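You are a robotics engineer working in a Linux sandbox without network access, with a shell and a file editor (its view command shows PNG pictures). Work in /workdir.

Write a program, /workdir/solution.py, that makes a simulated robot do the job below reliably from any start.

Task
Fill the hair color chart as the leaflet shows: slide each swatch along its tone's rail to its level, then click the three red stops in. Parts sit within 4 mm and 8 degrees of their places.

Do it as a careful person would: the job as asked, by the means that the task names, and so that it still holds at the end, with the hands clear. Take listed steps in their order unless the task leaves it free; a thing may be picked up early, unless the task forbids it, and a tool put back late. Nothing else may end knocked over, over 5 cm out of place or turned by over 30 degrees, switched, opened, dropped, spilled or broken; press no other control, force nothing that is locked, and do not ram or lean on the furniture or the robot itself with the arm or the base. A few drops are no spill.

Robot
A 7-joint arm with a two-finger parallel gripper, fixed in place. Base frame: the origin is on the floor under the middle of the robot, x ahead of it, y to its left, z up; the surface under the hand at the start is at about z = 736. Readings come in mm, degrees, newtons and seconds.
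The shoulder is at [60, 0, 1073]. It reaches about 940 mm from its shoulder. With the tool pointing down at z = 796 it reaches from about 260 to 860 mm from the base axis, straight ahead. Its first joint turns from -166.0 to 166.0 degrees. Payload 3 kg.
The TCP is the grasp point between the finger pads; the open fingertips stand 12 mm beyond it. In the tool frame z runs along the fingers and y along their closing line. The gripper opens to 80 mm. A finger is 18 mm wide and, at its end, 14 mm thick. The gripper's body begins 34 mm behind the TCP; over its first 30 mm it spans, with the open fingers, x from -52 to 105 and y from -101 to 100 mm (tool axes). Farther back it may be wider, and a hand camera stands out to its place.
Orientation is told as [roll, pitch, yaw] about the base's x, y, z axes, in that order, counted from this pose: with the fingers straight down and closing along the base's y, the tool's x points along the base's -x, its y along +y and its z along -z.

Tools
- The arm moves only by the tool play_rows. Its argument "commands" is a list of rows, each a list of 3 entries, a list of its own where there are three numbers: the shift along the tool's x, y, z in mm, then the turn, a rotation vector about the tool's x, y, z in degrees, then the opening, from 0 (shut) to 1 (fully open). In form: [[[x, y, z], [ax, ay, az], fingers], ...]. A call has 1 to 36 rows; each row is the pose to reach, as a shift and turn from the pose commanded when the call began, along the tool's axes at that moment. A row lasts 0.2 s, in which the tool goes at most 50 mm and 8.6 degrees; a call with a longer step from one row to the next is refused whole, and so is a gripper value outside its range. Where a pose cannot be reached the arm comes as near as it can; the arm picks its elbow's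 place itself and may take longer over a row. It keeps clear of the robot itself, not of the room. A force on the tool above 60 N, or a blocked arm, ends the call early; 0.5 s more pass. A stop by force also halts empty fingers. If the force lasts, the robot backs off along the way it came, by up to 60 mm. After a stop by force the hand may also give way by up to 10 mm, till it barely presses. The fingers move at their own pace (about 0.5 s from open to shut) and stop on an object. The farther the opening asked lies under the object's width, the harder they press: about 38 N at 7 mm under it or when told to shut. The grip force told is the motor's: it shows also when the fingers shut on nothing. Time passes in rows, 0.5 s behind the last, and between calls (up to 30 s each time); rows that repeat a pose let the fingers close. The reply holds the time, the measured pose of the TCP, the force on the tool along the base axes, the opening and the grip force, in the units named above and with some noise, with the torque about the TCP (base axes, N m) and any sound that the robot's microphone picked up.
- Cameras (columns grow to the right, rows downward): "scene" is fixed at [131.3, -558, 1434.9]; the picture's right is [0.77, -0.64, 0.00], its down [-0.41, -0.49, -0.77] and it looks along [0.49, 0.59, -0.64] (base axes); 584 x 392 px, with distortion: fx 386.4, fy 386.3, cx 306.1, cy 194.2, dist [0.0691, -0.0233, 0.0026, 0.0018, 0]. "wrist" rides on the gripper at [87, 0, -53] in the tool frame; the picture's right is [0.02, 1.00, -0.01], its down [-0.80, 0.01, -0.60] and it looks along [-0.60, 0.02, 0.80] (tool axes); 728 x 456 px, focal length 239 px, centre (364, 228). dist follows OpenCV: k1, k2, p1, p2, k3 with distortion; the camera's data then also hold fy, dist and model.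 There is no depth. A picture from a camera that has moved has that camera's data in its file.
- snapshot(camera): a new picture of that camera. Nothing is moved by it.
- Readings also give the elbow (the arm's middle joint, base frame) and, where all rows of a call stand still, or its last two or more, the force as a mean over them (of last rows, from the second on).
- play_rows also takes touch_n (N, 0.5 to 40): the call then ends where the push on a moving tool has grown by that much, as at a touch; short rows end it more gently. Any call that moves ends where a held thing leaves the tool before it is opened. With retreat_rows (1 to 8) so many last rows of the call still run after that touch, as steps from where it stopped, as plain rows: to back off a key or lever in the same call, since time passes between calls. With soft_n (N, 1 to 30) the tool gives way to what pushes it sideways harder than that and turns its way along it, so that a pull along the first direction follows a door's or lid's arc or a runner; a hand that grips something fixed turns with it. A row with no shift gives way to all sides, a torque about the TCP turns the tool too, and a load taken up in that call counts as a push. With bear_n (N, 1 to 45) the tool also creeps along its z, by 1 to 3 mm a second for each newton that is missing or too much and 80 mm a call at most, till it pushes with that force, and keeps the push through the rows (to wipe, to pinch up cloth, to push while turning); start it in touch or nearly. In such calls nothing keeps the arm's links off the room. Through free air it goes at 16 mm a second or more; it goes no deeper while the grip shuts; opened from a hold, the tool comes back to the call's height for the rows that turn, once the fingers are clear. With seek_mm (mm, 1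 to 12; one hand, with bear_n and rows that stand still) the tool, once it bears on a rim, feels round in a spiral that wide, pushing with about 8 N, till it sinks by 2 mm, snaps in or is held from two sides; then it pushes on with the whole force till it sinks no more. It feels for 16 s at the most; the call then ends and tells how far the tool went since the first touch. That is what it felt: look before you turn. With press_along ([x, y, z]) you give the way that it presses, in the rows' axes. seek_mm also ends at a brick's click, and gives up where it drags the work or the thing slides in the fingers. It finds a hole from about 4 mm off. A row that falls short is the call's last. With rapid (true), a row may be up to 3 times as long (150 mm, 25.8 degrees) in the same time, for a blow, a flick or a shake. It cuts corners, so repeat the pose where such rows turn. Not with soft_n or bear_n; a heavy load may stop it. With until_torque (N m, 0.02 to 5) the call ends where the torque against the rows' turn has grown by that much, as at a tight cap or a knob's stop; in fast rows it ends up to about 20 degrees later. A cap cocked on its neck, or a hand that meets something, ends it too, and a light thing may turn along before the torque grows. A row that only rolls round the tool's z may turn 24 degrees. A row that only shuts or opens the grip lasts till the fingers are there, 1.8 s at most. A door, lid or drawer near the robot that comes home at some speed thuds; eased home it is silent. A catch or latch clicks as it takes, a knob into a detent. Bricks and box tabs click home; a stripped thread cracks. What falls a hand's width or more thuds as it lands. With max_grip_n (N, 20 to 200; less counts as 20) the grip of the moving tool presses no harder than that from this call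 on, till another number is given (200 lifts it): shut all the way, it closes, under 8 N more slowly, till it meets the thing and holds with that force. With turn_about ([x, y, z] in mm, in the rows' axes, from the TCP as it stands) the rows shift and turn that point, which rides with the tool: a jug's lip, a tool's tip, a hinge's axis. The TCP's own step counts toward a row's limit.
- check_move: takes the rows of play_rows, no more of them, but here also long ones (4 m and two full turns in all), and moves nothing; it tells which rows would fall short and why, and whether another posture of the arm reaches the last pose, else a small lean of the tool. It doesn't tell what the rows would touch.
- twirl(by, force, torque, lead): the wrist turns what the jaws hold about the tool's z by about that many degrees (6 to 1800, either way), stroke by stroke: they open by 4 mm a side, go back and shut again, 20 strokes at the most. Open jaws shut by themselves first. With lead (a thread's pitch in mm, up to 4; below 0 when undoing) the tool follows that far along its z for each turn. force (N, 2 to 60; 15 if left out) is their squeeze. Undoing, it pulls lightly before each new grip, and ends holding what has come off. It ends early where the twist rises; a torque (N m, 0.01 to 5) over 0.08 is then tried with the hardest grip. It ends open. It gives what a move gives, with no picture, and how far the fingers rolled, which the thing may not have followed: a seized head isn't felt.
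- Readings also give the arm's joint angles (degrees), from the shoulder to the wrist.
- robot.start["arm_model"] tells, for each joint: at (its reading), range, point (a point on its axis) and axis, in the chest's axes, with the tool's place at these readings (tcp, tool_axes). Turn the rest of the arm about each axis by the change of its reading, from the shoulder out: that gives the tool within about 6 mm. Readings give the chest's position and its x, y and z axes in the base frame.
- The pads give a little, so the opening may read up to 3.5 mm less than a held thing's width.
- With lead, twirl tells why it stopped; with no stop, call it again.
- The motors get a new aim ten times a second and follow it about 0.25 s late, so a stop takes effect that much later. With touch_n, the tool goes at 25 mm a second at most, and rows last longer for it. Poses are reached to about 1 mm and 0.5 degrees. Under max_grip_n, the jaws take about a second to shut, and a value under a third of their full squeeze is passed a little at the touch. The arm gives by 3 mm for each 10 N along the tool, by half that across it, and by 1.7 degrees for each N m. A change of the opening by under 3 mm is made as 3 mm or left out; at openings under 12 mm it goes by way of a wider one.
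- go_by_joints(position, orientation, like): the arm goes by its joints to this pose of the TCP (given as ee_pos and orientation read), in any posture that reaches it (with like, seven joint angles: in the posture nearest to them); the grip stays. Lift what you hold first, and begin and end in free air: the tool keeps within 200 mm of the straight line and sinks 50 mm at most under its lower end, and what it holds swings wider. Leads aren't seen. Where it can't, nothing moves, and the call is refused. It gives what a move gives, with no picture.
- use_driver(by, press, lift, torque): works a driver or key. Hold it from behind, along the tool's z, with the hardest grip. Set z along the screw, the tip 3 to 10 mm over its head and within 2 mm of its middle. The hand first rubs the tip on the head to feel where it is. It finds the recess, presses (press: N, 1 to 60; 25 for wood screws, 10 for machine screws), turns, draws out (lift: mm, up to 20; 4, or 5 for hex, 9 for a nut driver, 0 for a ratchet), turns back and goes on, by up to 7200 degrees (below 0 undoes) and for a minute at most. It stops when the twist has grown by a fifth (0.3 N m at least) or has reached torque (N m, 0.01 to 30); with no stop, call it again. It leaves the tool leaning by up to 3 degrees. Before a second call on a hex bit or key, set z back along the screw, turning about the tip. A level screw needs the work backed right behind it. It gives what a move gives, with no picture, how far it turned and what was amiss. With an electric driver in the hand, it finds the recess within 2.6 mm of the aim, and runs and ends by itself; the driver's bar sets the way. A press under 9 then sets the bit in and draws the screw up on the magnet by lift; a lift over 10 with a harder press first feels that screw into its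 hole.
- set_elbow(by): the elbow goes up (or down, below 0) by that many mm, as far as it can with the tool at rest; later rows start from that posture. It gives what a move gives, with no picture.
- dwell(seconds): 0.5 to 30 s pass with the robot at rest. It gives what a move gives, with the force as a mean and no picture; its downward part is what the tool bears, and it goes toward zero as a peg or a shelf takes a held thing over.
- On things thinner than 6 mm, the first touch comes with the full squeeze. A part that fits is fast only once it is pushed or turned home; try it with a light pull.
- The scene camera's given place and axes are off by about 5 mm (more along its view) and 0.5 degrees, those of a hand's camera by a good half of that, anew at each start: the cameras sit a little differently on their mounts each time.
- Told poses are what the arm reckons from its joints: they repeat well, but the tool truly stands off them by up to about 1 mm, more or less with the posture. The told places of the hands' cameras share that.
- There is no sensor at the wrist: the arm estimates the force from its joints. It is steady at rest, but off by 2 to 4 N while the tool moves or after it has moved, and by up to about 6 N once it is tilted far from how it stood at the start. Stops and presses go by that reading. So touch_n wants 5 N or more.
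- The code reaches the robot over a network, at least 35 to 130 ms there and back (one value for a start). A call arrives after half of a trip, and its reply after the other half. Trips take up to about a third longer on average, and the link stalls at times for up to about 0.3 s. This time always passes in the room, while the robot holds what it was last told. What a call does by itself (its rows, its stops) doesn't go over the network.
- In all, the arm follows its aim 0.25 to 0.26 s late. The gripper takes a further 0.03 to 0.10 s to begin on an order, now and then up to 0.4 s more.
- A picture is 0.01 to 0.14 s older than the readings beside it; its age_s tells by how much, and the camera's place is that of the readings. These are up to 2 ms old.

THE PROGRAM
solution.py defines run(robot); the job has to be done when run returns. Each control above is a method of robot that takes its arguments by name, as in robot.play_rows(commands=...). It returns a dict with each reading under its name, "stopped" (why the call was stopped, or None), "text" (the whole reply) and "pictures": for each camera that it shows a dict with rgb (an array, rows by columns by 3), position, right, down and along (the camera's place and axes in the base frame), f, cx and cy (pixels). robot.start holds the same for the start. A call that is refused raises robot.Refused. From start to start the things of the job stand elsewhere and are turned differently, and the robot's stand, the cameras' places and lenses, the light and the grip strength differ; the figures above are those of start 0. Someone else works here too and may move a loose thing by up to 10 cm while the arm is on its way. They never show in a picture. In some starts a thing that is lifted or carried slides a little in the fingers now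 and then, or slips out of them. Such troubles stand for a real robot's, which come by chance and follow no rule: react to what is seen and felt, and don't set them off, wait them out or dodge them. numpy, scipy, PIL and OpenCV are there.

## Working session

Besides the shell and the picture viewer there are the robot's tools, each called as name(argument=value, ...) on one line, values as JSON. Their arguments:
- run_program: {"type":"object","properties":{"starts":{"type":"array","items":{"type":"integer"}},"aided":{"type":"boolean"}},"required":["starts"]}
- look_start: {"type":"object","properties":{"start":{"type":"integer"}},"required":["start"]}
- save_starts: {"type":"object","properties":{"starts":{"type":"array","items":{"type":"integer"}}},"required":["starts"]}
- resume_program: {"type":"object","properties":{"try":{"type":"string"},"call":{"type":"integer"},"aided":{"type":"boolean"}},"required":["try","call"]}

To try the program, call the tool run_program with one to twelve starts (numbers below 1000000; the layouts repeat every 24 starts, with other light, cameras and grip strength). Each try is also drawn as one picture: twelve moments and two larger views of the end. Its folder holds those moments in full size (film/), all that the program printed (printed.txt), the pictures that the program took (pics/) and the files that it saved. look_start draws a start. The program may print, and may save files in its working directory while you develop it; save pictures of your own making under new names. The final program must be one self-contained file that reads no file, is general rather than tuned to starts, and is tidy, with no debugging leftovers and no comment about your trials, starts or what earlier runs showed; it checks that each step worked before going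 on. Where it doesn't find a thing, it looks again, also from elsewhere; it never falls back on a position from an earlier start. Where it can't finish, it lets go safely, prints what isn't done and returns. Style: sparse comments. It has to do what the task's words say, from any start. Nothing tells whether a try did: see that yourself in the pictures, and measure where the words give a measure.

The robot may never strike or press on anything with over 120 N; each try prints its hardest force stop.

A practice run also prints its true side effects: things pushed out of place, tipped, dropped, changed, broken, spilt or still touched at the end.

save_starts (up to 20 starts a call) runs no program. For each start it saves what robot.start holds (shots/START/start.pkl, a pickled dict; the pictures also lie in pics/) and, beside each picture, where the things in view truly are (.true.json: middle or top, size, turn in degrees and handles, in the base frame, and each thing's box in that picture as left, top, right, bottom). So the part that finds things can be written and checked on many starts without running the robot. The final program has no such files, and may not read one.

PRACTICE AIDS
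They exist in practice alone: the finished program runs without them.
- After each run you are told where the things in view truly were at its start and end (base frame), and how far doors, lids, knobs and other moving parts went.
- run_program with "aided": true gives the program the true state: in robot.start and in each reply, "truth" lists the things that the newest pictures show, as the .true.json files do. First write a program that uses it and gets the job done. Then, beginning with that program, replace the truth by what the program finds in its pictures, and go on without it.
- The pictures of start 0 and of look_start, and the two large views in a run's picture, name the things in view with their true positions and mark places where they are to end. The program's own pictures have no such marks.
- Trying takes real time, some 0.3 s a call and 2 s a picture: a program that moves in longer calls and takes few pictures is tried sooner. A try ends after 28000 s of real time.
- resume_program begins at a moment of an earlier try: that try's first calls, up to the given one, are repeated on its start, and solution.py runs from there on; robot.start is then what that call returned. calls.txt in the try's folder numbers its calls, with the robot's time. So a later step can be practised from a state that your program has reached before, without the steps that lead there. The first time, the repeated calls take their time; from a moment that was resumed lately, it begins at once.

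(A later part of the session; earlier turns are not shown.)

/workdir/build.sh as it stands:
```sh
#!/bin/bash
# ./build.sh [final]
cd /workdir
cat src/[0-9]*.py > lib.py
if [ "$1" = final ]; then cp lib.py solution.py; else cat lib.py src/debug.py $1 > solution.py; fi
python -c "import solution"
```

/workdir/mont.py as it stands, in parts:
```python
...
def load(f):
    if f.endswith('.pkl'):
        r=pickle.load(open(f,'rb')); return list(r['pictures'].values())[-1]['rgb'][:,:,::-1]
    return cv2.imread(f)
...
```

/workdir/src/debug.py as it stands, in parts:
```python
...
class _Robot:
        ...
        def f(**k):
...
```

run_program(starts=[312,313,314,315,316,317,318,319,320,321,322,323])

```text
start 312: the program ran to its end; ended at 710 s after 471 calls; force stops 0; side effects: none; picture: runs/023_start312/film.png
truly, at the start (base frame, mm): color chart board middle [647.0, 99.0, 748.0], turned -99.0 degrees; hair swatch middle [718.0, -132.0, 749.0], turned -159.0 degrees; hair swatch middle [446.0, 210.0, 749.0], turned 36.0 degrees; hair swatch middle [830.0, 370.0, 749.0], turned 163.0 degrees; hair swatch middle [666.0, 353.0, 749.0], turned -40.0 degrees; hair swatch middle [372.0, -146.0, 749.0], turned -124.0 degrees; hair swatch middle [816.0, -233.0, 749.0], turned 115.0 degrees; hair swatch middle [589.0, -237.0, 749.0], turned -116.0 degrees; hair swatch middle [491.0, -111.0, 749.0], turned 36.0 degrees; hair swatch middle [744.0, 257.0, 749.0], turned 177.0 degrees; hair swatch middle [532.0, 480.0, 749.0], turned 171.0 degrees; hair swatch middle [538.0, 368.0, 749.0], turned -84.0 degrees; hair swatch middle [692.0, 478.0, 749.0], turned -80.0 degrees; rail stop middle [507.0, -366.0, 749.0], turned 83.0 degrees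; rail stop middle [536.0, 282.0, 749.0], turned 82.0 degrees; rail stop middle [602.0, -55.0, 749.0], turned 0.0 degrees
truly, at the end (base frame, mm): color chart board middle [646.0, 99.0, 748.0], turned -99.0 degrees; hair swatch middle [717.0, 141.0, 761.0], turned -99.0 degrees; hair swatch middle [645.0, 152.0, 761.0], turned -99.0 degrees; hair swatch middle [573.0, 163.0, 761.0], turned -99.0 degrees; hair swatch middle [713.0, 110.0, 761.0], turned -99.0 degrees; hair swatch middle [640.0, 121.0, 761.0], turned -99.0 degrees; hair swatch middle [568.0, 131.0, 761.0], turned -99.0 degrees; hair swatch middle [708.0, 78.0, 761.0], turned -99.0 degrees; hair swatch middle [635.0, 89.0, 761.0], turned -99.0 degrees; hair swatch middle [563.0, 100.0, 761.0], turned -99.0 degrees; hair swatch middle [702.0, 46.0, 761.0], turned -99.0 degrees; hair swatch middle [630.0, 57.0, 761.0], turned -99.0 degrees; hair swatch middle [559.0, 68.0, 761.0], turned -99.0 degrees; rail stop middle [574.0, 32.0, 761.0], turned -99.0 degrees; rail stop middle [647.0, 21.0, 761.0], turned 81.0 degrees; rail stop middle [719.0, 10.0, 761.0], turned -99.0 degrees
The chart is filled and its three stops are in.

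start 313: the program ran to its end; ended at 959 s after 619 calls; force stops 0; side effects: none; picture: runs/023_start313/film.png
truly, at the start (base frame, mm): color chart board middle [649.0, 161.0, 749.0], turned -99.0 degrees; hair swatch middle [636.0, 382.0, 750.0], turned 112.0 degrees; hair swatch middle [580.0, -139.0, 750.0], turned 38.0 degrees; hair swatch middle [535.0, -205.0, 750.0], turned 90.0 degrees; hair swatch middle [512.0, 427.0, 750.0], turned -30.0 degrees; hair swatch middle [364.0, 476.0, 750.0], turned -25.0 degrees; hair swatch middle [574.0, 545.0, 750.0], turned 104.0 degrees; hair swatch middle [476.0, -139.0, 750.0], turned 26.0 degrees; hair swatch middle [455.0, 223.0, 750.0], turned -131.0 degrees; hair swatch middle [655.0, -47.0, 750.0], turned 29.0 degrees; hair swatch middle [426.0, 36.0, 750.0], turned 32.0 degrees; hair swatch middle [727.0, 366.0, 750.0], turned 166.0 degrees; hair swatch middle [386.0, -90.0, 750.0], turned -92.0 degrees; rail stop middle [764.0, -98.0, 750.0], turned 94.0 degrees; rail stop middle [781.0, 500.0, 750.0], turned 161.0 degrees; rail stop middle [658.0, -331.0, 750.0], turned -133.0 degrees
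truly, at the end (base frame, mm): color chart board middle [649.0, 161.0, 749.0], turned -99.0 degrees; hair swatch middle [722.0, 203.0, 763.0], turned -99.0 degrees; hair swatch middle [648.0, 216.0, 763.0], turned -100.0 degrees; hair swatch middle [573.0, 228.0, 763.0], turned -100.0 degrees; hair swatch middle [717.0, 171.0, 763.0], turned -100.0 degrees; hair swatch middle [642.0, 183.0, 763.0], turned -100.0 degrees; hair swatch middle [568.0, 195.0, 763.0], turned -100.0 degrees; hair swatch middle [711.0, 138.0, 763.0], turned -100.0 degrees; hair swatch middle [637.0, 151.0, 763.0], turned -100.0 degrees; hair swatch middle [563.0, 163.0, 763.0], turned -100.0 degrees; hair swatch middle [706.0, 106.0, 763.0], turned -100.0 degrees; hair swatch middle [631.0, 118.0, 763.0], turned -100.0 degrees; hair swatch middle [557.0, 130.0, 763.0], turned -100.0 degrees; rail stop middle [722.0, 68.0, 763.0], turned -99.0 degrees; rail stop middle [574.0, 93.0, 763.0], turned 81.0 degrees; rail stop middle [648.0, 80.0, 763.0], turned 80.0 degrees
The chart is filled and its three stops are in.

start 314: the program ran to its end; ended at 693 s after 454 calls; force stops 0; side effects: none; picture: runs/023_start314/film.png
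truly, at the start (base frame, mm): color chart board middle [658.0, 30.0, 761.0], turned -103.0 degrees; hair swatch middle [718.0, 224.0, 762.0], turned 27.0 degrees; hair swatch middle [605.0, -165.0, 762.0], turned 65.0 degrees; hair swatch middle [634.0, -435.0, 762.0], turned -31.0 degrees; hair swatch middle [531.0, -414.0, 762.0], turned -135.0 degrees; hair swatch middle [697.0, 556.0, 762.0], turned 169.0 degrees; hair swatch middle [639.0, 230.0, 762.0], turned -107.0 degrees; hair swatch middle [549.0, 341.0, 762.0], turned 117.0 degrees; hair swatch middle [744.0, -272.0, 762.0], turned -146.0 degrees; hair swatch middle [485.0, -279.0, 762.0], turned 72.0 degrees; hair swatch middle [396.0, 33.0, 762.0], turned -166.0 degrees; hair swatch middle [442.0, -80.0, 762.0], turned 66.0 degrees; hair swatch middle [630.0, -275.0, 762.0], turned -117.0 degrees; rail stop middle [419.0, -240.0, 762.0], turned 7.0 degrees; rail stop middle [621.0, 326.0, 762.0], turned -170.0 degrees; rail stop middle [434.0, -154.0, 762.0], turned 173.0 degrees
truly, at the end (base frame, mm): color chart board middle [658.0, 30.0, 761.0], turned -103.0 degrees; hair swatch middle [731.0, 67.0, 774.0], turned -103.0 degrees; hair swatch middle [661.0, 83.0, 774.0], turned -103.0 degrees; hair swatch middle [589.0, 99.0, 774.0], turned -103.0 degrees; hair swatch middle [725.0, 36.0, 774.0], turned -103.0 degrees; hair swatch middle [653.0, 52.0, 774.0], turned -103.0 degrees; hair swatch middle [583.0, 68.0, 774.0], turned -103.0 degrees; hair swatch middle [718.0, 5.0, 774.0], turned -103.0 degrees; hair swatch middle [647.0, 21.0, 774.0], turned -103.0 degrees; hair swatch middle [576.0, 36.0, 774.0], turned -103.0 degrees; hair swatch middle [711.0, -27.0, 774.0], turned -103.0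 degrees; hair swatch middle [639.0, -11.0, 774.0], turned -103.0 degrees; hair swatch middle [569.0, 5.0, 774.0], turned -103.0 degrees; rail stop middle [653.0, -48.0, 774.0], turned 77.0 degrees; rail stop middle [582.0, -32.0, 774.0], turned 77.0 degrees; rail stop middle [725.0, -64.0, 774.0], turned 77.0 degrees
The chart is filled and its three stops are in.

start 315: the program ran to its end; ended at 711 s after 489 calls; force stops 0; side effects: none; picture: runs/023_start315/film.png
truly, at the start (base frame, mm): color chart board middle [657.0, -56.0, 746.0], turned -95.0 degrees; hair swatch middle [626.0, 135.0, 747.0], turned -120.0 degrees; hair swatch middle [742.0, -241.0, 747.0], turned -70.0 degrees; hair swatch middle [687.0, -382.0, 747.0], turned -100.0 degrees; hair swatch middle [631.0, -464.0, 747.0], turned 146.0 degrees; hair swatch middle [471.0, -50.0, 747.0], turned 133.0 degrees; hair swatch middle [610.0, -295.0, 747.0], turned -126.0 degrees; hair swatch middle [432.0, 99.0, 747.0], turned -41.0 degrees; hair swatch middle [365.0, -301.0, 747.0], turned 1.0 degrees; hair swatch middle [784.0, 330.0, 747.0], turned 3.0 degrees; hair swatch middle [501.0, -256.0, 747.0], turned -83.0 degrees; hair swatch middle [563.0, 288.0, 747.0], turned 62.0 degrees; hair swatch middle [672.0, 203.0, 747.0], turned 61.0 degrees; rail stop middle [388.0, -125.0, 747.0], turned -143.0 degrees; rail stop middle [645.0, 362.0, 747.0], turned 1.0 degrees; rail stop middle [510.0, -335.0, 747.0], turned 3.0 degrees
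truly, at the end (base frame, mm): color chart board middle [657.0, -55.0, 746.0], turned -95.0 degrees; hair swatch middle [730.0, -5.0, 760.0], turned -95.0 degrees; hair swatch middle [652.0, 2.0, 760.0], turned -95.0 degrees; hair swatch middle [573.0, 9.0, 760.0], turned -95.0 degrees; hair swatch middle [727.0, -40.0, 760.0], turned -95.0 degrees; hair swatch middle [648.0, -33.0, 760.0], turned -95.0 degrees; hair swatch middle [570.0, -26.0, 760.0], turned -95.0 degrees; hair swatch middle [724.0, -74.0, 760.0], turned -95.0 degrees; hair swatch middle [646.0, -67.0, 760.0], turned -95.0 degrees; hair swatch middle [567.0, -60.0, 760.0], turned -95.0 degrees; hair swatch middle [722.0, -109.0, 760.0], turned -95.0 degrees; hair swatch middle [643.0, -102.0, 760.0], turned -96.0 degrees; hair swatch middle [564.0, -95.0, 760.0], turned -95.0 degrees; rail stop middle [741.0, -147.0, 760.0], turned -95.0 degrees; rail stop middle [584.0, -133.0, 760.0], turned -95.0 degrees; rail stop middle [662.0, -140.0, 760.0], turned 85.0 degrees
The chart is filled and its three stops are in.

start 316: the program ran to its end; ended at 950 s after 646 calls; force stops 0; side effects: none; picture: runs/023_start316/film.png
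truly, at the start (base frame, mm): color chart board middle [700.0, 145.0, 744.0], turned -101.0 degrees; hair swatch middle [591.0, -99.0, 745.0], turned -86.0 degrees; hair swatch middle [592.0, -239.0, 745.0], turned -21.0 degrees; hair swatch middle [428.0, 278.0, 745.0], turned 45.0 degrees; hair swatch middle [406.0, -221.0, 745.0], turned -4.0 degrees; hair swatch middle [690.0, 452.0, 745.0], turned 116.0 degrees; hair swatch middle [789.0, 464.0, 745.0], turned 43.0 degrees; hair swatch middle [646.0, 325.0, 745.0], turned 20.0 degrees; hair swatch middle [477.0, 11.0, 745.0], turned 9.0 degrees; hair swatch middle [693.0, -89.0, 745.0], turned 26.0 degrees; hair swatch middle [780.0, 324.0, 745.0], turned -80.0 degrees; hair swatch middle [636.0, -328.0, 745.0], turned 170.0 degrees; hair swatch middle [799.0, 275.0, 745.0], turned 86.0 degrees; rail stop middle [390.0, 1.0, 745.0], turned -29.0 degrees; rail stop middle [693.0, 355.0, 745.0], turned -175.0 degrees; rail stop middle [779.0, -128.0, 745.0], turned 87.0 degrees
truly, at the end (base frame, mm): color chart board middle [700.0, 147.0, 744.0], turned -101.0 degrees; hair swatch middle [768.0, 183.0, 756.0], turned -101.0 degrees; hair swatch middle [700.0, 196.0, 756.0], turned -101.0 degrees; hair swatch middle [633.0, 210.0, 756.0], turned -101.0 degrees; hair swatch middle [762.0, 153.0, 756.0], turned -101.0 degrees; hair swatch middle [695.0, 167.0, 756.0], turned -101.0 degrees; hair swatch middle [627.0, 181.0, 756.0], turned -101.0 degrees; hair swatch middle [755.0, 124.0, 756.0], turned -101.0 degrees; hair swatch middle [688.0, 137.0, 756.0], turned -101.0 degrees; hair swatch middle [621.0, 151.0, 756.0], turned -101.0 degrees; hair swatch middle [749.0, 94.0, 756.0], turned -101.0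 degrees; hair swatch middle [682.0, 108.0, 756.0], turned -101.0 degrees; hair swatch middle [615.0, 122.0, 756.0], turned -101.0 degrees; rail stop middle [629.0, 87.0, 756.0], turned 78.0 degrees; rail stop middle [764.0, 60.0, 756.0], turned 78.0 degrees; rail stop middle [696.0, 73.0, 756.0], turned -102.0 degrees
The chart is filled and its three stops are in.

start 317: the program ran to its end; ended at 697 s after 467 calls; force stops 0; side effects: none; picture: runs/023_start317/film.png
truly, at the start (base frame, mm): color chart board middle [636.0, -67.0, 747.0], turned -99.0 degrees; hair swatch middle [657.0, -316.0, 748.0], turned -147.0 degrees; hair swatch middle [344.0, 244.0, 748.0], turned -164.0 degrees; hair swatch middle [748.0, -410.0, 748.0], turned -94.0 degrees; hair swatch middle [584.0, 267.0, 748.0], turned 55.0 degrees; hair swatch middle [710.0, 262.0, 748.0], turned 103.0 degrees; hair swatch middle [457.0, 219.0, 748.0], turned -97.0 degrees; hair swatch middle [462.0, -289.0, 748.0], turned -105.0 degrees; hair swatch middle [570.0, -368.0, 748.0], turned 151.0 degrees; hair swatch middle [718.0, 130.0, 748.0], turned 97.0 degrees; hair swatch middle [588.0, -260.0, 748.0], turned 179.0 degrees; hair swatch middle [645.0, 192.0, 748.0], turned 76.0 degrees; hair swatch middle [678.0, -415.0, 748.0], turned -178.0 degrees; rail stop middle [705.0, -240.0, 748.0], turned -119.0 degrees; rail stop middle [572.0, 367.0, 748.0], turned 32.0 degrees; rail stop middle [382.0, -333.0, 748.0], turned -50.0 degrees
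truly, at the end (base frame, mm): color chart board middle [636.0, -66.0, 747.0], turned -99.0 degrees; hair swatch middle [711.0, -22.0, 761.0], turned -99.0 degrees; hair swatch middle [634.0, -10.0, 761.0], turned -99.0 degrees; hair swatch middle [558.0, 1.0, 761.0], turned -99.0 degrees; hair swatch middle [705.0, -55.0, 761.0], turned -99.0 degrees; hair swatch middle [629.0, -44.0, 761.0], turned -99.0 degrees; hair swatch middle [552.0, -32.0, 761.0], turned -99.0 degrees; hair swatch middle [700.0, -89.0, 761.0], turned -99.0 degrees; hair swatch middle [624.0, -77.0, 761.0], turned -99.0 degrees; hair swatch middle [548.0, -65.0, 761.0], turned -99.0 degrees; hair swatch middle [695.0, -122.0, 761.0], turned -99.0 degrees; hair swatch middle [619.0, -111.0, 761.0], turned -99.0 degrees; hair swatch middle [542.0, -99.0, 761.0], turned -99.0 degrees; rail stop middle [713.0, -161.0, 761.0], turned 81.0 degrees; rail stop middle [560.0, -137.0, 761.0], turned -99.0 degrees; rail stop middle [636.0, -149.0, 761.0], turned 81.0 degrees
The chart is filled and its three stops are in.

start 318: the program ran to its end; ended at 746 s after 511 calls; force stops 0; side effects: none; picture: runs/023_start318/film.png
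truly, at the start (base frame, mm): color chart board middle [644.0, 54.0, 744.0], turned -76.0 degrees; hair swatch middle [628.0, -321.0, 745.0], turned -24.0 degrees; hair swatch middle [638.0, 380.0, 745.0], turned 40.0 degrees; hair swatch middle [396.0, 310.0, 745.0], turned -151.0 degrees; hair swatch middle [839.0, 284.0, 745.0], turned 14.0 degrees; hair swatch middle [516.0, 460.0, 745.0], turned -122.0 degrees; hair swatch middle [512.0, -327.0, 745.0], turned 128.0 degrees; hair swatch middle [720.0, 254.0, 745.0], turned -90.0 degrees; hair swatch middle [714.0, 332.0, 745.0], turned -104.0 degrees; hair swatch middle [470.0, 171.0, 745.0], turned -164.0 degrees; hair swatch middle [444.0, -107.0, 745.0], turned -157.0 degrees; hair swatch middle [686.0, -226.0, 745.0], turned -138.0 degrees; hair swatch middle [421.0, 1.0, 745.0], turned -12.0 degrees; rail stop middle [353.0, -137.0, 745.0], turned -120.0 degrees; rail stop middle [615.0, 203.0, 745.0], turned 133.0 degrees; rail stop middle [743.0, -134.0, 745.0], turned 32.0 degrees
truly, at the end (base frame, mm): color chart board middle [644.0, 54.0, 744.0], turned -75.0 degrees; hair swatch middle [691.0, 118.0, 756.0], turned -76.0 degrees; hair swatch middle [622.0, 100.0, 756.0], turned -76.0 degrees; hair swatch middle [555.0, 83.0, 756.0], turned -76.0 degrees; hair swatch middle [698.0, 88.0, 756.0], turned -76.0 degrees; hair swatch middle [630.0, 71.0, 756.0], turned -76.0 degrees; hair swatch middle [562.0, 53.0, 756.0], turned -76.0 degrees; hair swatch middle [705.0, 59.0, 756.0], turned -76.0 degrees; hair swatch middle [638.0, 41.0, 756.0], turned -76.0 degrees; hair swatch middle [570.0, 23.0, 756.0], turned -76.0 degrees; hair swatch middle [713.0, 29.0, 756.0], turned -76.0 degrees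; hair swatch middle [645.0, 11.0, 756.0], turned -76.0 degrees; hair swatch middle [578.0, -6.0, 756.0], turned -76.0 degrees; rail stop middle [606.0, -32.0, 756.0], turned 105.0 degrees; rail stop middle [674.0, -15.0, 756.0], turned -75.0 degrees; rail stop middle [742.0, 3.0, 756.0], turned 105.0 degrees
The chart is filled and its three stops are in.

start 319: the program ran to its end; ended at 682 s after 457 calls; force stops 0; side effects: none; picture: runs/023_start319/film.png
truly, at the start (base frame, mm): color chart board middle [663.0, 116.0, 745.0], turned -101.0 degrees; hair swatch middle [582.0, -61.0, 746.0], turned 171.0 degrees; hair swatch middle [734.0, 562.0, 746.0], turned 42.0 degrees; hair swatch middle [527.0, 567.0, 746.0], turned -55.0 degrees; hair swatch middle [435.0, -225.0, 746.0], turned 173.0 degrees; hair swatch middle [432.0, 292.0, 746.0], turned -8.0 degrees; hair swatch middle [721.0, -62.0, 746.0], turned -98.0 degrees; hair swatch middle [619.0, 469.0, 746.0], turned 111.0 degrees; hair swatch middle [651.0, -268.0, 746.0], turned -151.0 degrees; hair swatch middle [750.0, -133.0, 746.0], turned 99.0 degrees; hair swatch middle [632.0, 313.0, 746.0], turned -89.0 degrees; hair swatch middle [536.0, -142.0, 746.0], turned -51.0 degrees; hair swatch middle [460.0, 193.0, 746.0], turned -171.0 degrees; rail stop middle [622.0, -124.0, 746.0], turned -28.0 degrees; rail stop middle [432.0, 372.0, 746.0], turned 33.0 degrees; rail stop middle [478.0, 36.0, 746.0], turned 76.0 degrees
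truly, at the end (base frame, mm): color chart board middle [663.0, 117.0, 745.0], turned -101.0 degrees; hair swatch middle [737.0, 155.0, 759.0], turned -102.0 degrees; hair swatch middle [664.0, 170.0, 759.0], turned -101.0 degrees; hair swatch middle [592.0, 184.0, 759.0], turned -101.0 degrees; hair swatch middle [730.0, 124.0, 759.0], turned -102.0 degrees; hair swatch middle [658.0, 138.0, 759.0], turned -102.0 degrees; hair swatch middle [585.0, 153.0, 759.0], turned -101.0 degrees; hair swatch middle [723.0, 92.0, 759.0], turned -102.0 degrees; hair swatch middle [651.0, 107.0, 759.0], turned -102.0 degrees; hair swatch middle [580.0, 121.0, 759.0], turned -102.0 degrees; hair swatch middle [717.0, 60.0, 759.0], turned -102.0 degrees; hair swatch middle [645.0, 75.0, 759.0], turned -102.0 degrees; hair swatch middle [572.0, 90.0, 759.0], turned -102.0 degrees; rail stop middle [660.0, 38.0, 759.0], turned 79.0 degrees; rail stop middle [587.0, 52.0, 759.0], turned -101.0 degrees; rail stop middle [732.0, 23.0, 759.0], turned -101.0 degrees
The chart is filled and its three stops are in.

start 320: the program ran to its end; ended at 708 s after 483 calls; force stops 0; side effects: none; picture: runs/023_start320/film.png
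truly, at the start (base frame, mm): color chart board middle [497.0, 488.0, 760.0], turned 116.0 degrees; hair swatch middle [119.0, 543.0, 761.0], turned 25.0 degrees; hair swatch middle [353.0, 687.0, 761.0], turned 62.0 degrees; hair swatch middle [393.0, 126.0, 761.0], turned 62.0 degrees; hair swatch middle [630.0, 324.0, 761.0], turned 173.0 degrees; hair swatch middle [453.0, 752.0, 761.0], turned -170.0 degrees; hair swatch middle [254.0, 745.0, 761.0], turned -83.0 degrees; hair swatch middle [712.0, 208.0, 761.0], turned -161.0 degrees; hair swatch middle [584.0, 146.0, 761.0], turned -118.0 degrees; hair swatch middle [471.0, 264.0, 761.0], turned -155.0 degrees; hair swatch middle [100.0, 752.0, 761.0], turned 42.0 degrees; hair swatch middle [274.0, 397.0, 761.0], turned 68.0 degrees; hair swatch middle [215.0, 624.0, 761.0], turned -126.0 degrees; rail stop middle [621.0, 19.0, 761.0], turned 122.0 degrees; rail stop middle [104.0, 626.0, 761.0], turned -9.0 degrees; rail stop middle [437.0, 211.0, 761.0], turned 117.0 degrees
truly, at the end (base frame, mm): color chart board middle [497.0, 488.0, 760.0], turned 116.0 degrees; hair swatch middle [465.0, 419.0, 772.0], turned 116.0 degrees; hair swatch middle [526.0, 448.0, 772.0], turned 116.0 degrees; hair swatch middle [587.0, 477.0, 772.0], turned 116.0 degrees; hair swatch middle [452.0, 445.0, 772.0], turned 116.0 degrees; hair swatch middle [513.0, 475.0, 772.0], turned 115.0 degrees; hair swatch middle [574.0, 504.0, 772.0], turned 116.0 degrees; hair swatch middle [439.0, 472.0, 772.0], turned 116.0 degrees; hair swatch middle [501.0, 502.0, 772.0], turned 115.0 degrees; hair swatch middle [561.0, 531.0, 772.0], turned 115.0 degrees; hair swatch middle [427.0, 499.0, 772.0], turned 115.0 degrees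; hair swatch middle [488.0, 528.0, 772.0], turned 115.0 degrees; hair swatch middle [549.0, 557.0, 772.0], turned 115.0 degrees; rail stop middle [517.0, 577.0, 772.0], turned 116.0 degrees; rail stop middle [456.0, 548.0, 772.0], turned 116.0 degrees; rail stop middle [395.0, 518.0, 772.0], turned 116.0 degrees
The chart is filled and its three stops are in.

start 321: the program ran to its end; ended at 730 s after 481 calls; force stops 0; side effects: none; picture: runs/023_start321/film.png
truly, at the start (base frame, mm): color chart board middle [523.0, 452.0, 750.0], turned -44.0 degrees; hair swatch middle [692.0, 267.0, 750.0], turned -142.0 degrees; hair swatch middle [470.0, 685.0, 750.0], turned 133.0 degrees; hair swatch middle [286.0, 709.0, 750.0], turned -96.0 degrees; hair swatch middle [419.0, 760.0, 750.0], turned -140.0 degrees; hair swatch middle [432.0, 227.0, 750.0], turned 42.0 degrees; hair swatch middle [763.0, 346.0, 750.0], turned 119.0 degrees; hair swatch middle [153.0, 437.0, 750.0], turned -125.0 degrees; hair swatch middle [635.0, 172.0, 750.0], turned 10.0 degrees; hair swatch middle [738.0, 92.0, 750.0], turned 125.0 degrees; hair swatch middle [617.0, 82.0, 750.0], turned -160.0 degrees; hair swatch middle [370.0, 572.0, 750.0], turned -44.0 degrees; hair swatch middle [128.0, 670.0, 750.0], turned -81.0 degrees; rail stop middle [523.0, 18.0, 751.0], turned 42.0 degrees; rail stop middle [331.0, 352.0, 751.0], turned 113.0 degrees; rail stop middle [701.0, 380.0, 751.0], turned 58.0 degrees
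truly, at the end (base frame, mm): color chart board middle [523.0, 452.0, 750.0], turned -44.0 degrees; hair swatch middle [529.0, 534.0, 762.0], turned -44.0 degrees; hair swatch middle [479.0, 482.0, 762.0], turned -44.0 degrees; hair swatch middle [428.0, 429.0, 762.0], turned -44.0 degrees; hair swatch middle [552.0, 512.0, 762.0], turned -44.0 degrees; hair swatch middle [501.0, 459.0, 762.0], turned -44.0 degrees; hair swatch middle [451.0, 407.0, 762.0], turned -44.0 degrees; hair swatch middle [575.0, 489.0, 762.0], turned -44.0 degrees; hair swatch middle [525.0, 437.0, 762.0], turned -45.0 degrees; hair swatch middle [474.0, 384.0, 762.0], turned -44.0 degrees; hair swatch middle [598.0, 467.0, 762.0], turned -44.0 degrees; hair swatch middle [547.0, 415.0, 762.0], turned -45.0 degrees; hair swatch middle [498.0, 363.0, 762.0], turned -44.0 degrees; rail stop middle [536.0, 355.0, 763.0], turned 136.0 degrees; rail stop middle [638.0, 460.0, 763.0], turned 136.0 degrees; rail stop middle [587.0, 407.0, 763.0], turned 136.0 degrees
The chart is filled and its three stops are in.

start 322: the program ran to its end; ended at 1024 s after 646 calls; force stops 0; side effects: none; picture: runs/023_start322/film.png
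truly, at the start (base frame, mm): color chart board middle [463.0, 508.0, 752.0], turned -32.0 degrees; hair swatch middle [692.0, 371.0, 753.0], turned -113.0 degrees; hair swatch middle [255.0, 399.0, 753.0], turned -80.0 degrees; hair swatch middle [278.0, 633.0, 753.0], turned -85.0 degrees; hair swatch middle [680.0, 62.0, 753.0], turned -38.0 degrees; hair swatch middle [336.0, 715.0, 753.0], turned -52.0 degrees; hair swatch middle [168.0, 698.0, 753.0], turned -38.0 degrees; hair swatch middle [749.0, 203.0, 753.0], turned 22.0 degrees; hair swatch middle [403.0, 815.0, 753.0], turned -141.0 degrees; hair swatch middle [161.0, 544.0, 753.0], turned 97.0 degrees; hair swatch middle [590.0, 371.0, 753.0], turned 62.0 degrees; hair swatch middle [209.0, 842.0, 753.0], turned 156.0 degrees; hair swatch middle [427.0, 235.0, 753.0], turned -46.0 degrees; rail stop middle [508.0, 214.0, 753.0], turned -159.0 degrees; rail stop middle [81.0, 731.0, 753.0], turned -103.0 degrees; rail stop middle [802.0, 390.0, 753.0], turned 60.0 degrees
truly, at the end (base frame, mm): color chart board middle [463.0, 508.0, 752.0], turned -32.0 degrees; hair swatch middle [453.0, 594.0, 766.0], turned -32.0 degrees; hair swatch middle [412.0, 529.0, 766.0], turned -32.0 degrees; hair swatch middle [372.0, 465.0, 766.0], turned -32.0 degrees; hair swatch middle [481.0, 576.0, 766.0], turned -32.0 degrees; hair swatch middle [440.0, 511.0, 766.0], turned -32.0 degrees; hair swatch middle [400.0, 447.0, 766.0], turned -32.0 degrees; hair swatch middle [509.0, 557.0, 766.0], turned -32.0 degrees; hair swatch middle [468.0, 493.0, 766.0], turned -33.0 degrees; hair swatch middle [428.0, 429.0, 766.0], turned -32.0 degrees; hair swatch middle [537.0, 539.0, 766.0], turned -32.0 degrees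; hair swatch middle [496.0, 476.0, 766.0], turned -33.0 degrees; hair swatch middle [456.0, 412.0, 766.0], turned -32.0 degrees; rail stop middle [579.0, 540.0, 766.0], turned 148.0 degrees; rail stop middle [498.0, 412.0, 766.0], turned 148.0 degrees; rail stop middle [538.0, 476.0, 766.0], turned 148.0 degrees
The chart is filled and its three stops are in.

start 323: the program ran to its end; ended at 993 s after 654 calls; force stops 1, the hardest at 111 N; side effects: none; picture: runs/023_start323/film.png
truly, at the start (base frame, mm): color chart board middle [581.0, 155.0, 744.0], turned -177.0 degrees; hair swatch middle [376.0, 356.0, 745.0], turned -173.0 degrees; hair swatch middle [578.0, -31.0, 745.0], turned -108.0 degrees; hair swatch middle [436.0, 16.0, 745.0], turned 148.0 degrees; hair swatch middle [782.0, 417.0, 745.0], turned -161.0 degrees; hair swatch middle [637.0, -273.0, 745.0], turned 130.0 degrees; hair swatch middle [656.0, 373.0, 745.0], turned -88.0 degrees; hair swatch middle [508.0, 384.0, 745.0], turned 58.0 degrees; hair swatch middle [716.0, -168.0, 745.0], turned -179.0 degrees; hair swatch middle [488.0, -216.0, 745.0], turned 12.0 degrees; hair swatch middle [664.0, 549.0, 745.0], turned -69.0 degrees; hair swatch middle [586.0, -153.0, 745.0], turned 177.0 degrees; hair swatch middle [796.0, 301.0, 745.0], turned -68.0 degrees; rail stop middle [689.0, -93.0, 745.0], turned 145.0 degrees; rail stop middle [461.0, 530.0, 745.0], turned -48.0 degrees; rail stop middle [691.0, -18.0, 745.0], turned 103.0 degrees
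truly, at the end (base frame, mm): color chart board middle [583.0, 155.0, 744.0], turned -176.0 degrees; hair swatch middle [635.0, 98.0, 757.0], turned -176.0 degrees; hair swatch middle [631.0, 167.0, 757.0], turned -176.0 degrees; hair swatch middle [627.0, 236.0, 757.0], turned -177.0 degrees; hair swatch middle [604.0, 96.0, 757.0], turned -177.0 degrees; hair swatch middle [601.0, 165.0, 757.0], turned -176.0 degrees; hair swatch middle [596.0, 235.0, 757.0], turned -177.0 degrees; hair swatch middle [574.0, 94.0, 757.0], turned -177.0 degrees; hair swatch middle [570.0, 163.0, 757.0], turned -176.0 degrees; hair swatch middle [566.0, 232.0, 757.0], turned -177.0 degrees; hair swatch middle [544.0, 93.0, 757.0], turned -177.0 degrees; hair swatch middle [540.0, 161.0, 757.0], turned -176.0 degrees; hair swatch middle [536.0, 231.0, 757.0], turned -177.0 degrees; rail stop middle [510.0, 139.0, 757.0], turned -176.0 degrees; rail stop middle [506.0, 208.0, 757.0], turned 3.0 degrees; rail stop middle [514.0, 70.0, 757.0], turned -176.0 degrees
The chart is filled and its three stops are in.
```

```bash
cd /workdir; head -5 runs/023_start323/calls.txt | cut -c1-300; grep -n -i -E "force|stop|left" runs/023_start323/calls.txt | grep -v -i touch | cut -c1-300 | head -30; ls runs/023_start323 runs/023_start323/pics | head -30
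```

```text
1 4.0 s play_rows
2 4.1 s snapshot
3 6.1 s play_rows
4 6.2 s snapshot
5 9.2 s play_rows
runs/023_start323:
calls.txt
film
film.png
pics
printed.txt
solution.py

runs/023_start323/pics:
000_scene.json
000_scene.png
000_wrist.json
000_wrist.png
002_wrist.json
002_wrist.png
005_wrist.json
005_wrist.png
007_wrist.json
007_wrist.png
010_wrist.json
010_wrist.png
012_wrist.json
012_wrist.png
015_wrist.json
015_wrist.png
018_wrist.json
018_wrist.png
020_wrist.json
020_wrist.png
022_wrist.json
```

View /workdir/runs/023_start323/film.png

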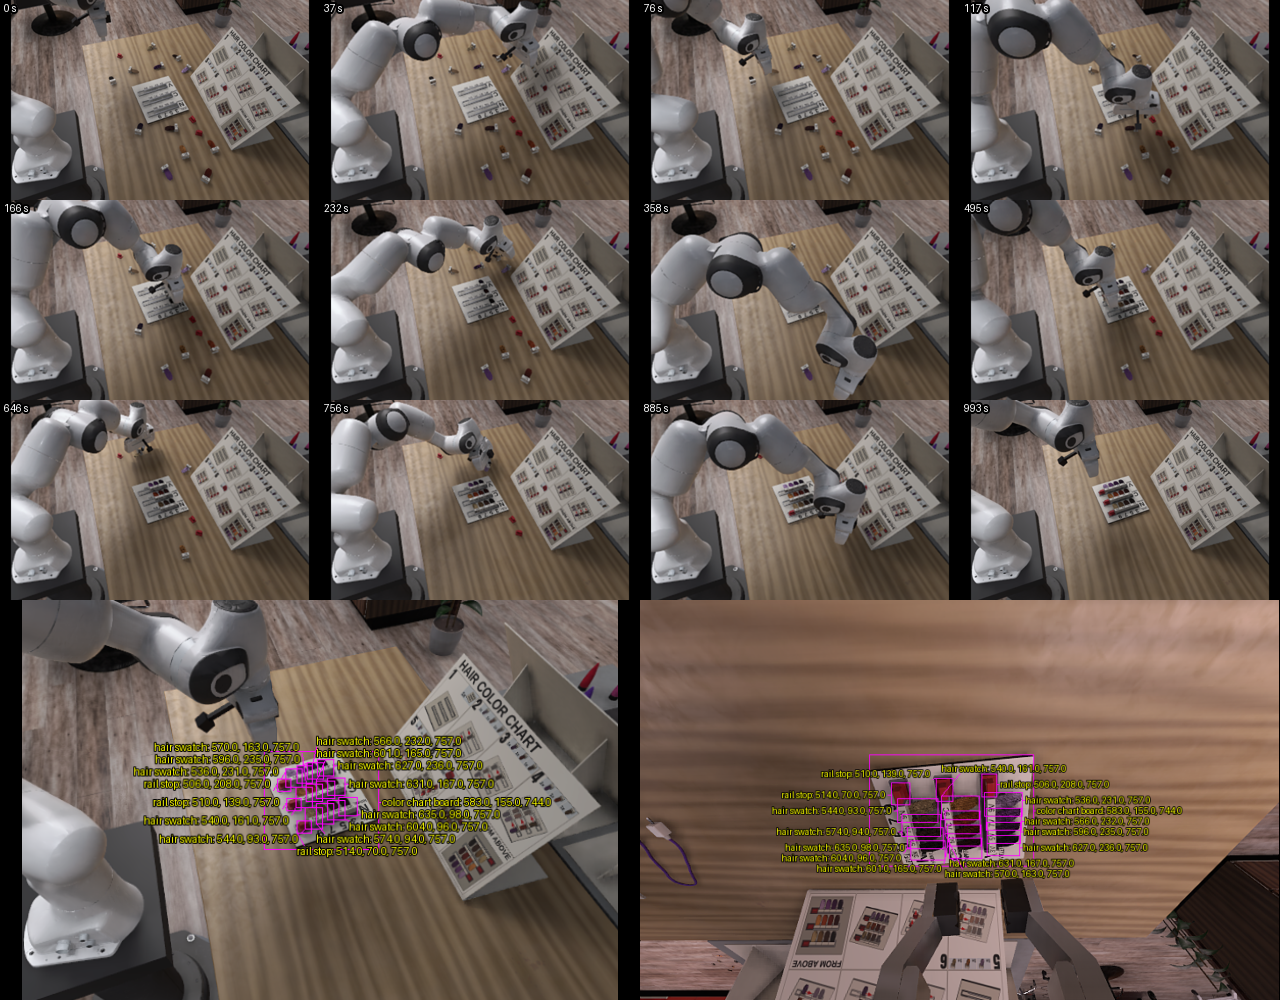

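```bash
cd /workdir && ./build.sh && cat runs/023_start323/pics/022_wrist.json; python - <<'E'
import json,glob,numpy as np
calls=[l.split() for l in open('runs/023_start323/calls.txt')]
pics=sorted(glob.glob('runs/023_start323/pics/*_wrist.json'),key=lambda f:int(f.split('/')[-1].split('_')[0]))[1:]
snaps=[c for c in calls if c[3]=='snapshot']
print(len(pics),len(snaps))
prev=0
for c,p in zip(snaps,pics):
    d=json.load(open(p)); n=int(c[0])
    between=''.join(x[3][0] for x in calls[prev:n-1]); prev=n
    print(n,c[1],p.split('/')[-1][:4],np.round(d['position']).astype(int),between)
E
```

```text
{"position": [576.8, -2.2, 909.6], "right": [-0.1925, 0.9806, 0.0353], "down": [0.5152, 0.0704, 0.8541], "along": [0.8351, 0.1825, -0.5188], "f": 239.0, "cx": 364.0, "cy": 228.0, "age_s": 0.036}127 127
2 4.1 002_ [ 561  158 1041] p
4 6.2 005_ [622 173 937] p
6 9.4 007_ [561 194 937] p
8 12.5 010_ [449 122 912] p
10 15.5 012_ [572 111 936] p
12 18.5 015_ [636 121 941] p
14 23.5 018_ [492 284 910] p
16 25.5 020_ [ 552  145 1031] p
18 27.5 022_ [577  -2 910] p
20 31.3 025_ [ 671 -291  934] p
22 34.1 027_ [713 -62 933] p
24 37.1 030_ [708 192 934] p
26 40.1 032_ [589 421 935] p
28 42.9 035_ [412 577 934] p
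30 45.3 037_ [274 448 934] p
32 48.1 040_ [438 322 934] p
34 50.9 042_ [536 141 934] p
36 53.7 045_ [553 -65 934] p
38 56.5 047_ [ 483 -260  934] p
40 58.9 050_ [ 331 -146  934] p
42 61.5 052_ [367   8 934] p
44 64.1 055_ [321 160 934] p
46 66.7 057_ [207 269 934] p
48 75.9 060_ [349 335 879] p
50 77.7 062_ [309 335 860] p
57 89.4 071_ [418  64 866] pppppp
70 110.4 087_ [606  79 889] pppppppppppp
72 112.2 089_ [566  81 872] p
74 115.7 091_ [584 -65 878] p
76 117.5 094_ [ 569 -101  860] p
86 131.0 106_ [569 -78 961] ppppppppp
88 134.2 108_ [587  55 945] p
90 137.3 110_ [577 -70 878] p
92 139.1 113_ [ 559 -107  860] p
99 150.1 121_ [416 133 865] pppppp
112 171.1 136_ [602 148 890] pppppppppppp
114 172.9 138_ [562 150 872] p
116 175.8 141_ [402  17 877] p
118 177.7 143_ [371  41 860] p
125 189.2 151_ [411 202 865] pppppp
138 210.4 166_ [597 217 889] pppppppppppp
140 212.2 168_ [558 218 872] p
142 218.5 171_ [818 395 878] p
144 224.9 173_ [688 399 832] p
155 228.8 184_ [620 473 887] cccccccccp
167 250.9 198_ [627 448 877] ppppppppppp
169 253.1 200_ [587 424 861] p
176 266.3 208_ [419  64 865] pppppp
204 309.3 239_ [591 411 861] ppppppppppppppppppppppppppp
206 312.3 241_ [631 457 878] p
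213 326.9 249_ [420  64 865] pppppp
226 346.7 263_ [574  78 890] pppppppppppp
228 348.5 265_ [535  78 872] p
230 352.1 267_ [ 606 -261  878] p
232 353.9 269_ [ 583 -228  861] p
239 367.3 277_ [413 133 863] pppppp
252 386.9 291_ [572 146 889] pppppppppppp
254 388.7 293_ [533 148 872] p
256 392.6 295_ [673 344 878] p
258 394.6 297_ [672 303 861] p
265 405.8 305_ [411 202 864] pppppp
278 426.0 319_ [567 215 890] pppppppppppp
280 427.8 321_ [527 217 872] p
282 429.8 323_ [529 158 957] p
284 437.6 325_ [509 418 878] p
286 439.4 327_ [534 448 861] p
293 454.6 335_ [419  64 865] pppppp
306 473.1 349_ [545  75 889] pppppppppppp
308 475.0 351_ [506  77 872] p
310 478.2 353_ [ 687 -186  878] p
312 480.0 355_ [ 648 -181  861] p
319 492.8 362_ [414 133 865] pppppp
332 511.2 376_ [543 145 890] pppppppppppp
334 513.0 378_ [504 146 873] p
336 516.3 380_ [ 454 -199  877] p
338 518.1 382_ [ 414 -203  861] p
345 531.9 390_ [597 213 864] pppppp
358 550.4 403_ [595 210 889] pppppppppppp
360 552.2 406_ [635 209 872] p
362 555.4 408_ [711 569 878] p
364 557.4 410_ [675 544 881] p
369 560.0 415_ [609 531 888] cccp
381 582.1 428_ [595 490 878] ppppppppppp
383 583.9 430_ [606 452 860] p
385 587.7 432_ [616 526 879] p
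392 604.1 439_ [419  64 864] pppppp
420 648.9 469_ [595 490 878] ppppppppppppppppppppppppppp
422 650.7 471_ [605 452 862] p
424 654.5 473_ [616 526 878] p
431 670.5 480_ [421  64 864] pppppp
444 687.6 494_ [515  74 890] pppppppppppp
446 689.4 496_ [476  76 872] p
448 692.2 498_ [ 555 -168  877] p
450 694.0 500_ [ 517 -161  862] p
457 706.2 507_ [414 133 864] pppppp
470 723.7 521_ [511 142 889] pppppppppppp
472 725.5 523_ [472 144 872] p
474 730.9 525_ [841 291 878] p
476 737.3 527_ [716 310 830] p
480 740.0 531_ [660 351 888] ccp
492 763.9 544_ [718 325 878] ppppppppppp
494 765.7 546_ [729 287 861] p
496 767.7 548_ [702 365 880] p
503 781.3 555_ [411 202 865] pppppp
516 798.7 569_ [507 212 889] pppppppppppp
518 800.5 571_ [468 213 872] p
520 802.5 573_ [528 159 957] p
522 806.1 575_ [688  10 877] p
524 807.9 577_ [684  50 862] p
531 819.1 584_ [420  65 865] pppppp
546 837.0 599_ [668 -72 877] pppppppppppppp
548 838.8 602_ [637 -47 861] p
555 850.8 609_ [415 133 866] pppppp
583 894.4 638_ [511 147 889] ppppppppppppppppppppppppppp
585 896.2 640_ [472 153 872] p
587 898.2 642_ [530 165 957] p
589 901.3 644_ [667 -74 877] p
591 903.0 646_ [636 -48 861] p
598 915.0 653_ [418 134 864] pppppp
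613 933.9 669_ [444 553 877] pppppppppppppp
615 935.6 671_ [421 586 861] p
625 951.5 681_ [440 356 961] ppppppppp
627 954.9 683_ [403 261 932] p
629 959.0 685_ [480 348 878] p
631 960.8 687_ [453 377 861] p
638 971.1 694_ [413 202 864] pppppp
640 974.1 696_ [532 158 957] p
```

run_program(starts=[323])

```text
start 323: the program ran to its end; ended at 937 s after 618 calls; force stops 2, the hardest at 121 N; side effects: none; picture: runs/024_start323/film.png
truly, at the start (base frame, mm): color chart board middle [581.0, 155.0, 744.0], turned -177.0 degrees; hair swatch middle [376.0, 356.0, 745.0], turned -173.0 degrees; hair swatch middle [578.0, -31.0, 745.0], turned -108.0 degrees; hair swatch middle [436.0, 16.0, 745.0], turned 148.0 degrees; hair swatch middle [782.0, 417.0, 745.0], turned -161.0 degrees; hair swatch middle [637.0, -273.0, 745.0], turned 130.0 degrees; hair swatch middle [656.0, 373.0, 745.0], turned -88.0 degrees; hair swatch middle [508.0, 384.0, 745.0], turned 58.0 degrees; hair swatch middle [716.0, -168.0, 745.0], turned -179.0 degrees; hair swatch middle [488.0, -216.0, 745.0], turned 12.0 degrees; hair swatch middle [664.0, 549.0, 745.0], turned -69.0 degrees; hair swatch middle [586.0, -153.0, 745.0], turned 177.0 degrees; hair swatch middle [796.0, 301.0, 745.0], turned -68.0 degrees; rail stop middle [689.0, -93.0, 745.0], turned 145.0 degrees; rail stop middle [461.0, 530.0, 745.0], turned -48.0 degrees; rail stop middle [691.0, -18.0, 745.0], turned 103.0 degrees
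truly, at the end (base frame, mm): color chart board middle [581.0, 154.0, 744.0], turned -176.0 degrees; hair swatch middle [633.0, 98.0, 757.0], turned -176.0 degrees; hair swatch middle [629.0, 167.0, 757.0], turned -176.0 degrees; hair swatch middle [625.0, 236.0, 757.0], turned -176.0 degrees; hair swatch middle [603.0, 96.0, 757.0], turned -177.0 degrees; hair swatch middle [599.0, 164.0, 757.0], turned -176.0 degrees; hair swatch middle [595.0, 234.0, 757.0], turned -176.0 degrees; hair swatch middle [573.0, 94.0, 757.0], turned -177.0 degrees; hair swatch middle [568.0, 163.0, 757.0], turned -177.0 degrees; hair swatch middle [565.0, 232.0, 757.0], turned -176.0 degrees; hair swatch middle [543.0, 92.0, 757.0], turned -177.0 degrees; hair swatch middle [538.0, 161.0, 757.0], turned -177.0 degrees; hair swatch middle [534.0, 230.0, 757.0], turned -176.0 degrees; rail stop middle [508.0, 138.0, 757.0], turned -177.0 degrees; rail stop middle [504.0, 208.0, 757.0], turned 3.0 degrees; rail stop middle [512.0, 69.0, 757.0], turned -177.0 degrees
The chart is filled and its three stops are in.
calls 618 real 1038 troubles ["207 it doesn't go into the pocket", "322 it doesn't go into the pocket", "582 it doesn't go into the pocket"] {'advance': 21, 'move_aside': 3, 'survey': 1, 'follow_board': 3}
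```

```bash
cd /workdir; grep -n -i -E "force|blocked" runs/024_start323/log.txt | cut -c1-260 | head; cat lg
```

```text
79:  61    play 8 [-0. -0. 16.] 6 -> [512.5, 70.2, 770.0] [0.0, 0.1, 3.2] F [0.4, 0.0, 1.1] w 8.6  stopped in row 8: the force on the tool changed by as much a t 94.5 q [33, 25, -19, 142, 29, 16, -16]
136:  87    play 8 [ 0.  0. 16.] 6 -> [509.3, 138.7, 770.2] [0.0, 0.0, 3.2] F [0.0, 0.8, 1.6] w 8.6  stopped in row 8: the force on the tool changed by as much a t 133.3 q [39, 26, -18, 140, 27, 17, -6]
193: 113    play 8 [-0.  0. 16.] 6 -> [504.9, 208.3, 770.1] [-0.3, 0.0, 3.3] F [0.1, 0.4, 0.9] w 8.6  stopped in row 8: the force on the tool changed by as much a t 172.0 q [46, 28, -18, 136, 25, 19, 4]
263: 147    play 13 [ 9.2 -0.1 24.1] 6 -> [660.9, 442.8, 761.0] [0.0, -22.0, 29.6] F [1.0, 1.4, 1.6] w 8.6  stopped in row 12: the force on the tool changed by as much  t 221.3 q [47, 55, -10, 91, 17, 13, -3]
296: 164    play 8 [-0.  0. 16.] 6 -> [512.6, 70.0, 770.0] [-0.2, 0.1, 3.6] F [0.6, 0.5, 0.8] w 8.6  stopped in row 8: the force on the tool changed by as much a t 248.1 q [33, 25, -19, 142, 29, 16, -16]
353: 190    play 8 [ 0.  0. 16.] 6 -> [509.1, 138.1, 773.9] [-0.3, 0.0, 3.4] F [-0.9, 0.6, 2.3] w 8.6  stopped in row 6: the force on the tool changed by as much a t 288.1 q [41, 25, -19, 140, 27, 18, -6]
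354: 191    play 5 [0.  0.  8.7] 6 -> [508.9, 138.6, 773.9] [-0.3, 0.0, 3.4] F [-0.6, 0.7, 0.7] w 8.6  stopped in row 3: the force on the tool changed by as much a t 289.3 q [41, 25, -19, 140, 27, 18, -6]
356: 193    play 7 [ 0.   0.  12.7] 6 -> [508.6, 139.3, 773.9] [-0.3, 0.0, 3.4] F [-0.5, 0.5, 0.7] w 8.6  stopped in row 5: the force on the tool changed by as much a t 292.1 q [41, 25, -19, 140, 27, 18, -5]
358: 195    play 7 [ 0.   0.  12.7] 6 -> [508.3, 137.9, 773.9] [-0.2, 0.0, 3.4] F [0.2, 0.4, -0.1] w 8.6  stopped in row 4: the force on the tool changed by as much a t 294.9 q [40, 25, -19, 140, 26, 17, -6]
360: 197    play 7 [ 0.   0.  12.7] 6 -> [509.9, 138.8, 774.1] [-0.3, 0.0, 3.4] F [-0.2, -0.3, -0.4] w 8.6  stopped in row 5: the force on the tool changed by as much a t 297.8 q [40, 26, -19, 140, 26, 18, -5]
#!/bin/bash
# lg 012_13 from to
awk -v a=$2 -v b=$3 '$1>=a && $1<=b' /workdir/runs/${1/_/_start}/log.txt | grep -vE "> (recognize|choose_grasp|board_is|is_bare)|< (find|examine) " | sed 's/stopped in row/STOP/; s/the force on the tool changed by as much a/touch/; s/ up=\[0.0, 0.0, 1.0\]//; s/ t [0-9.]*$//; s/, /,/g; s/  */ /g' | cut -c1-170
```

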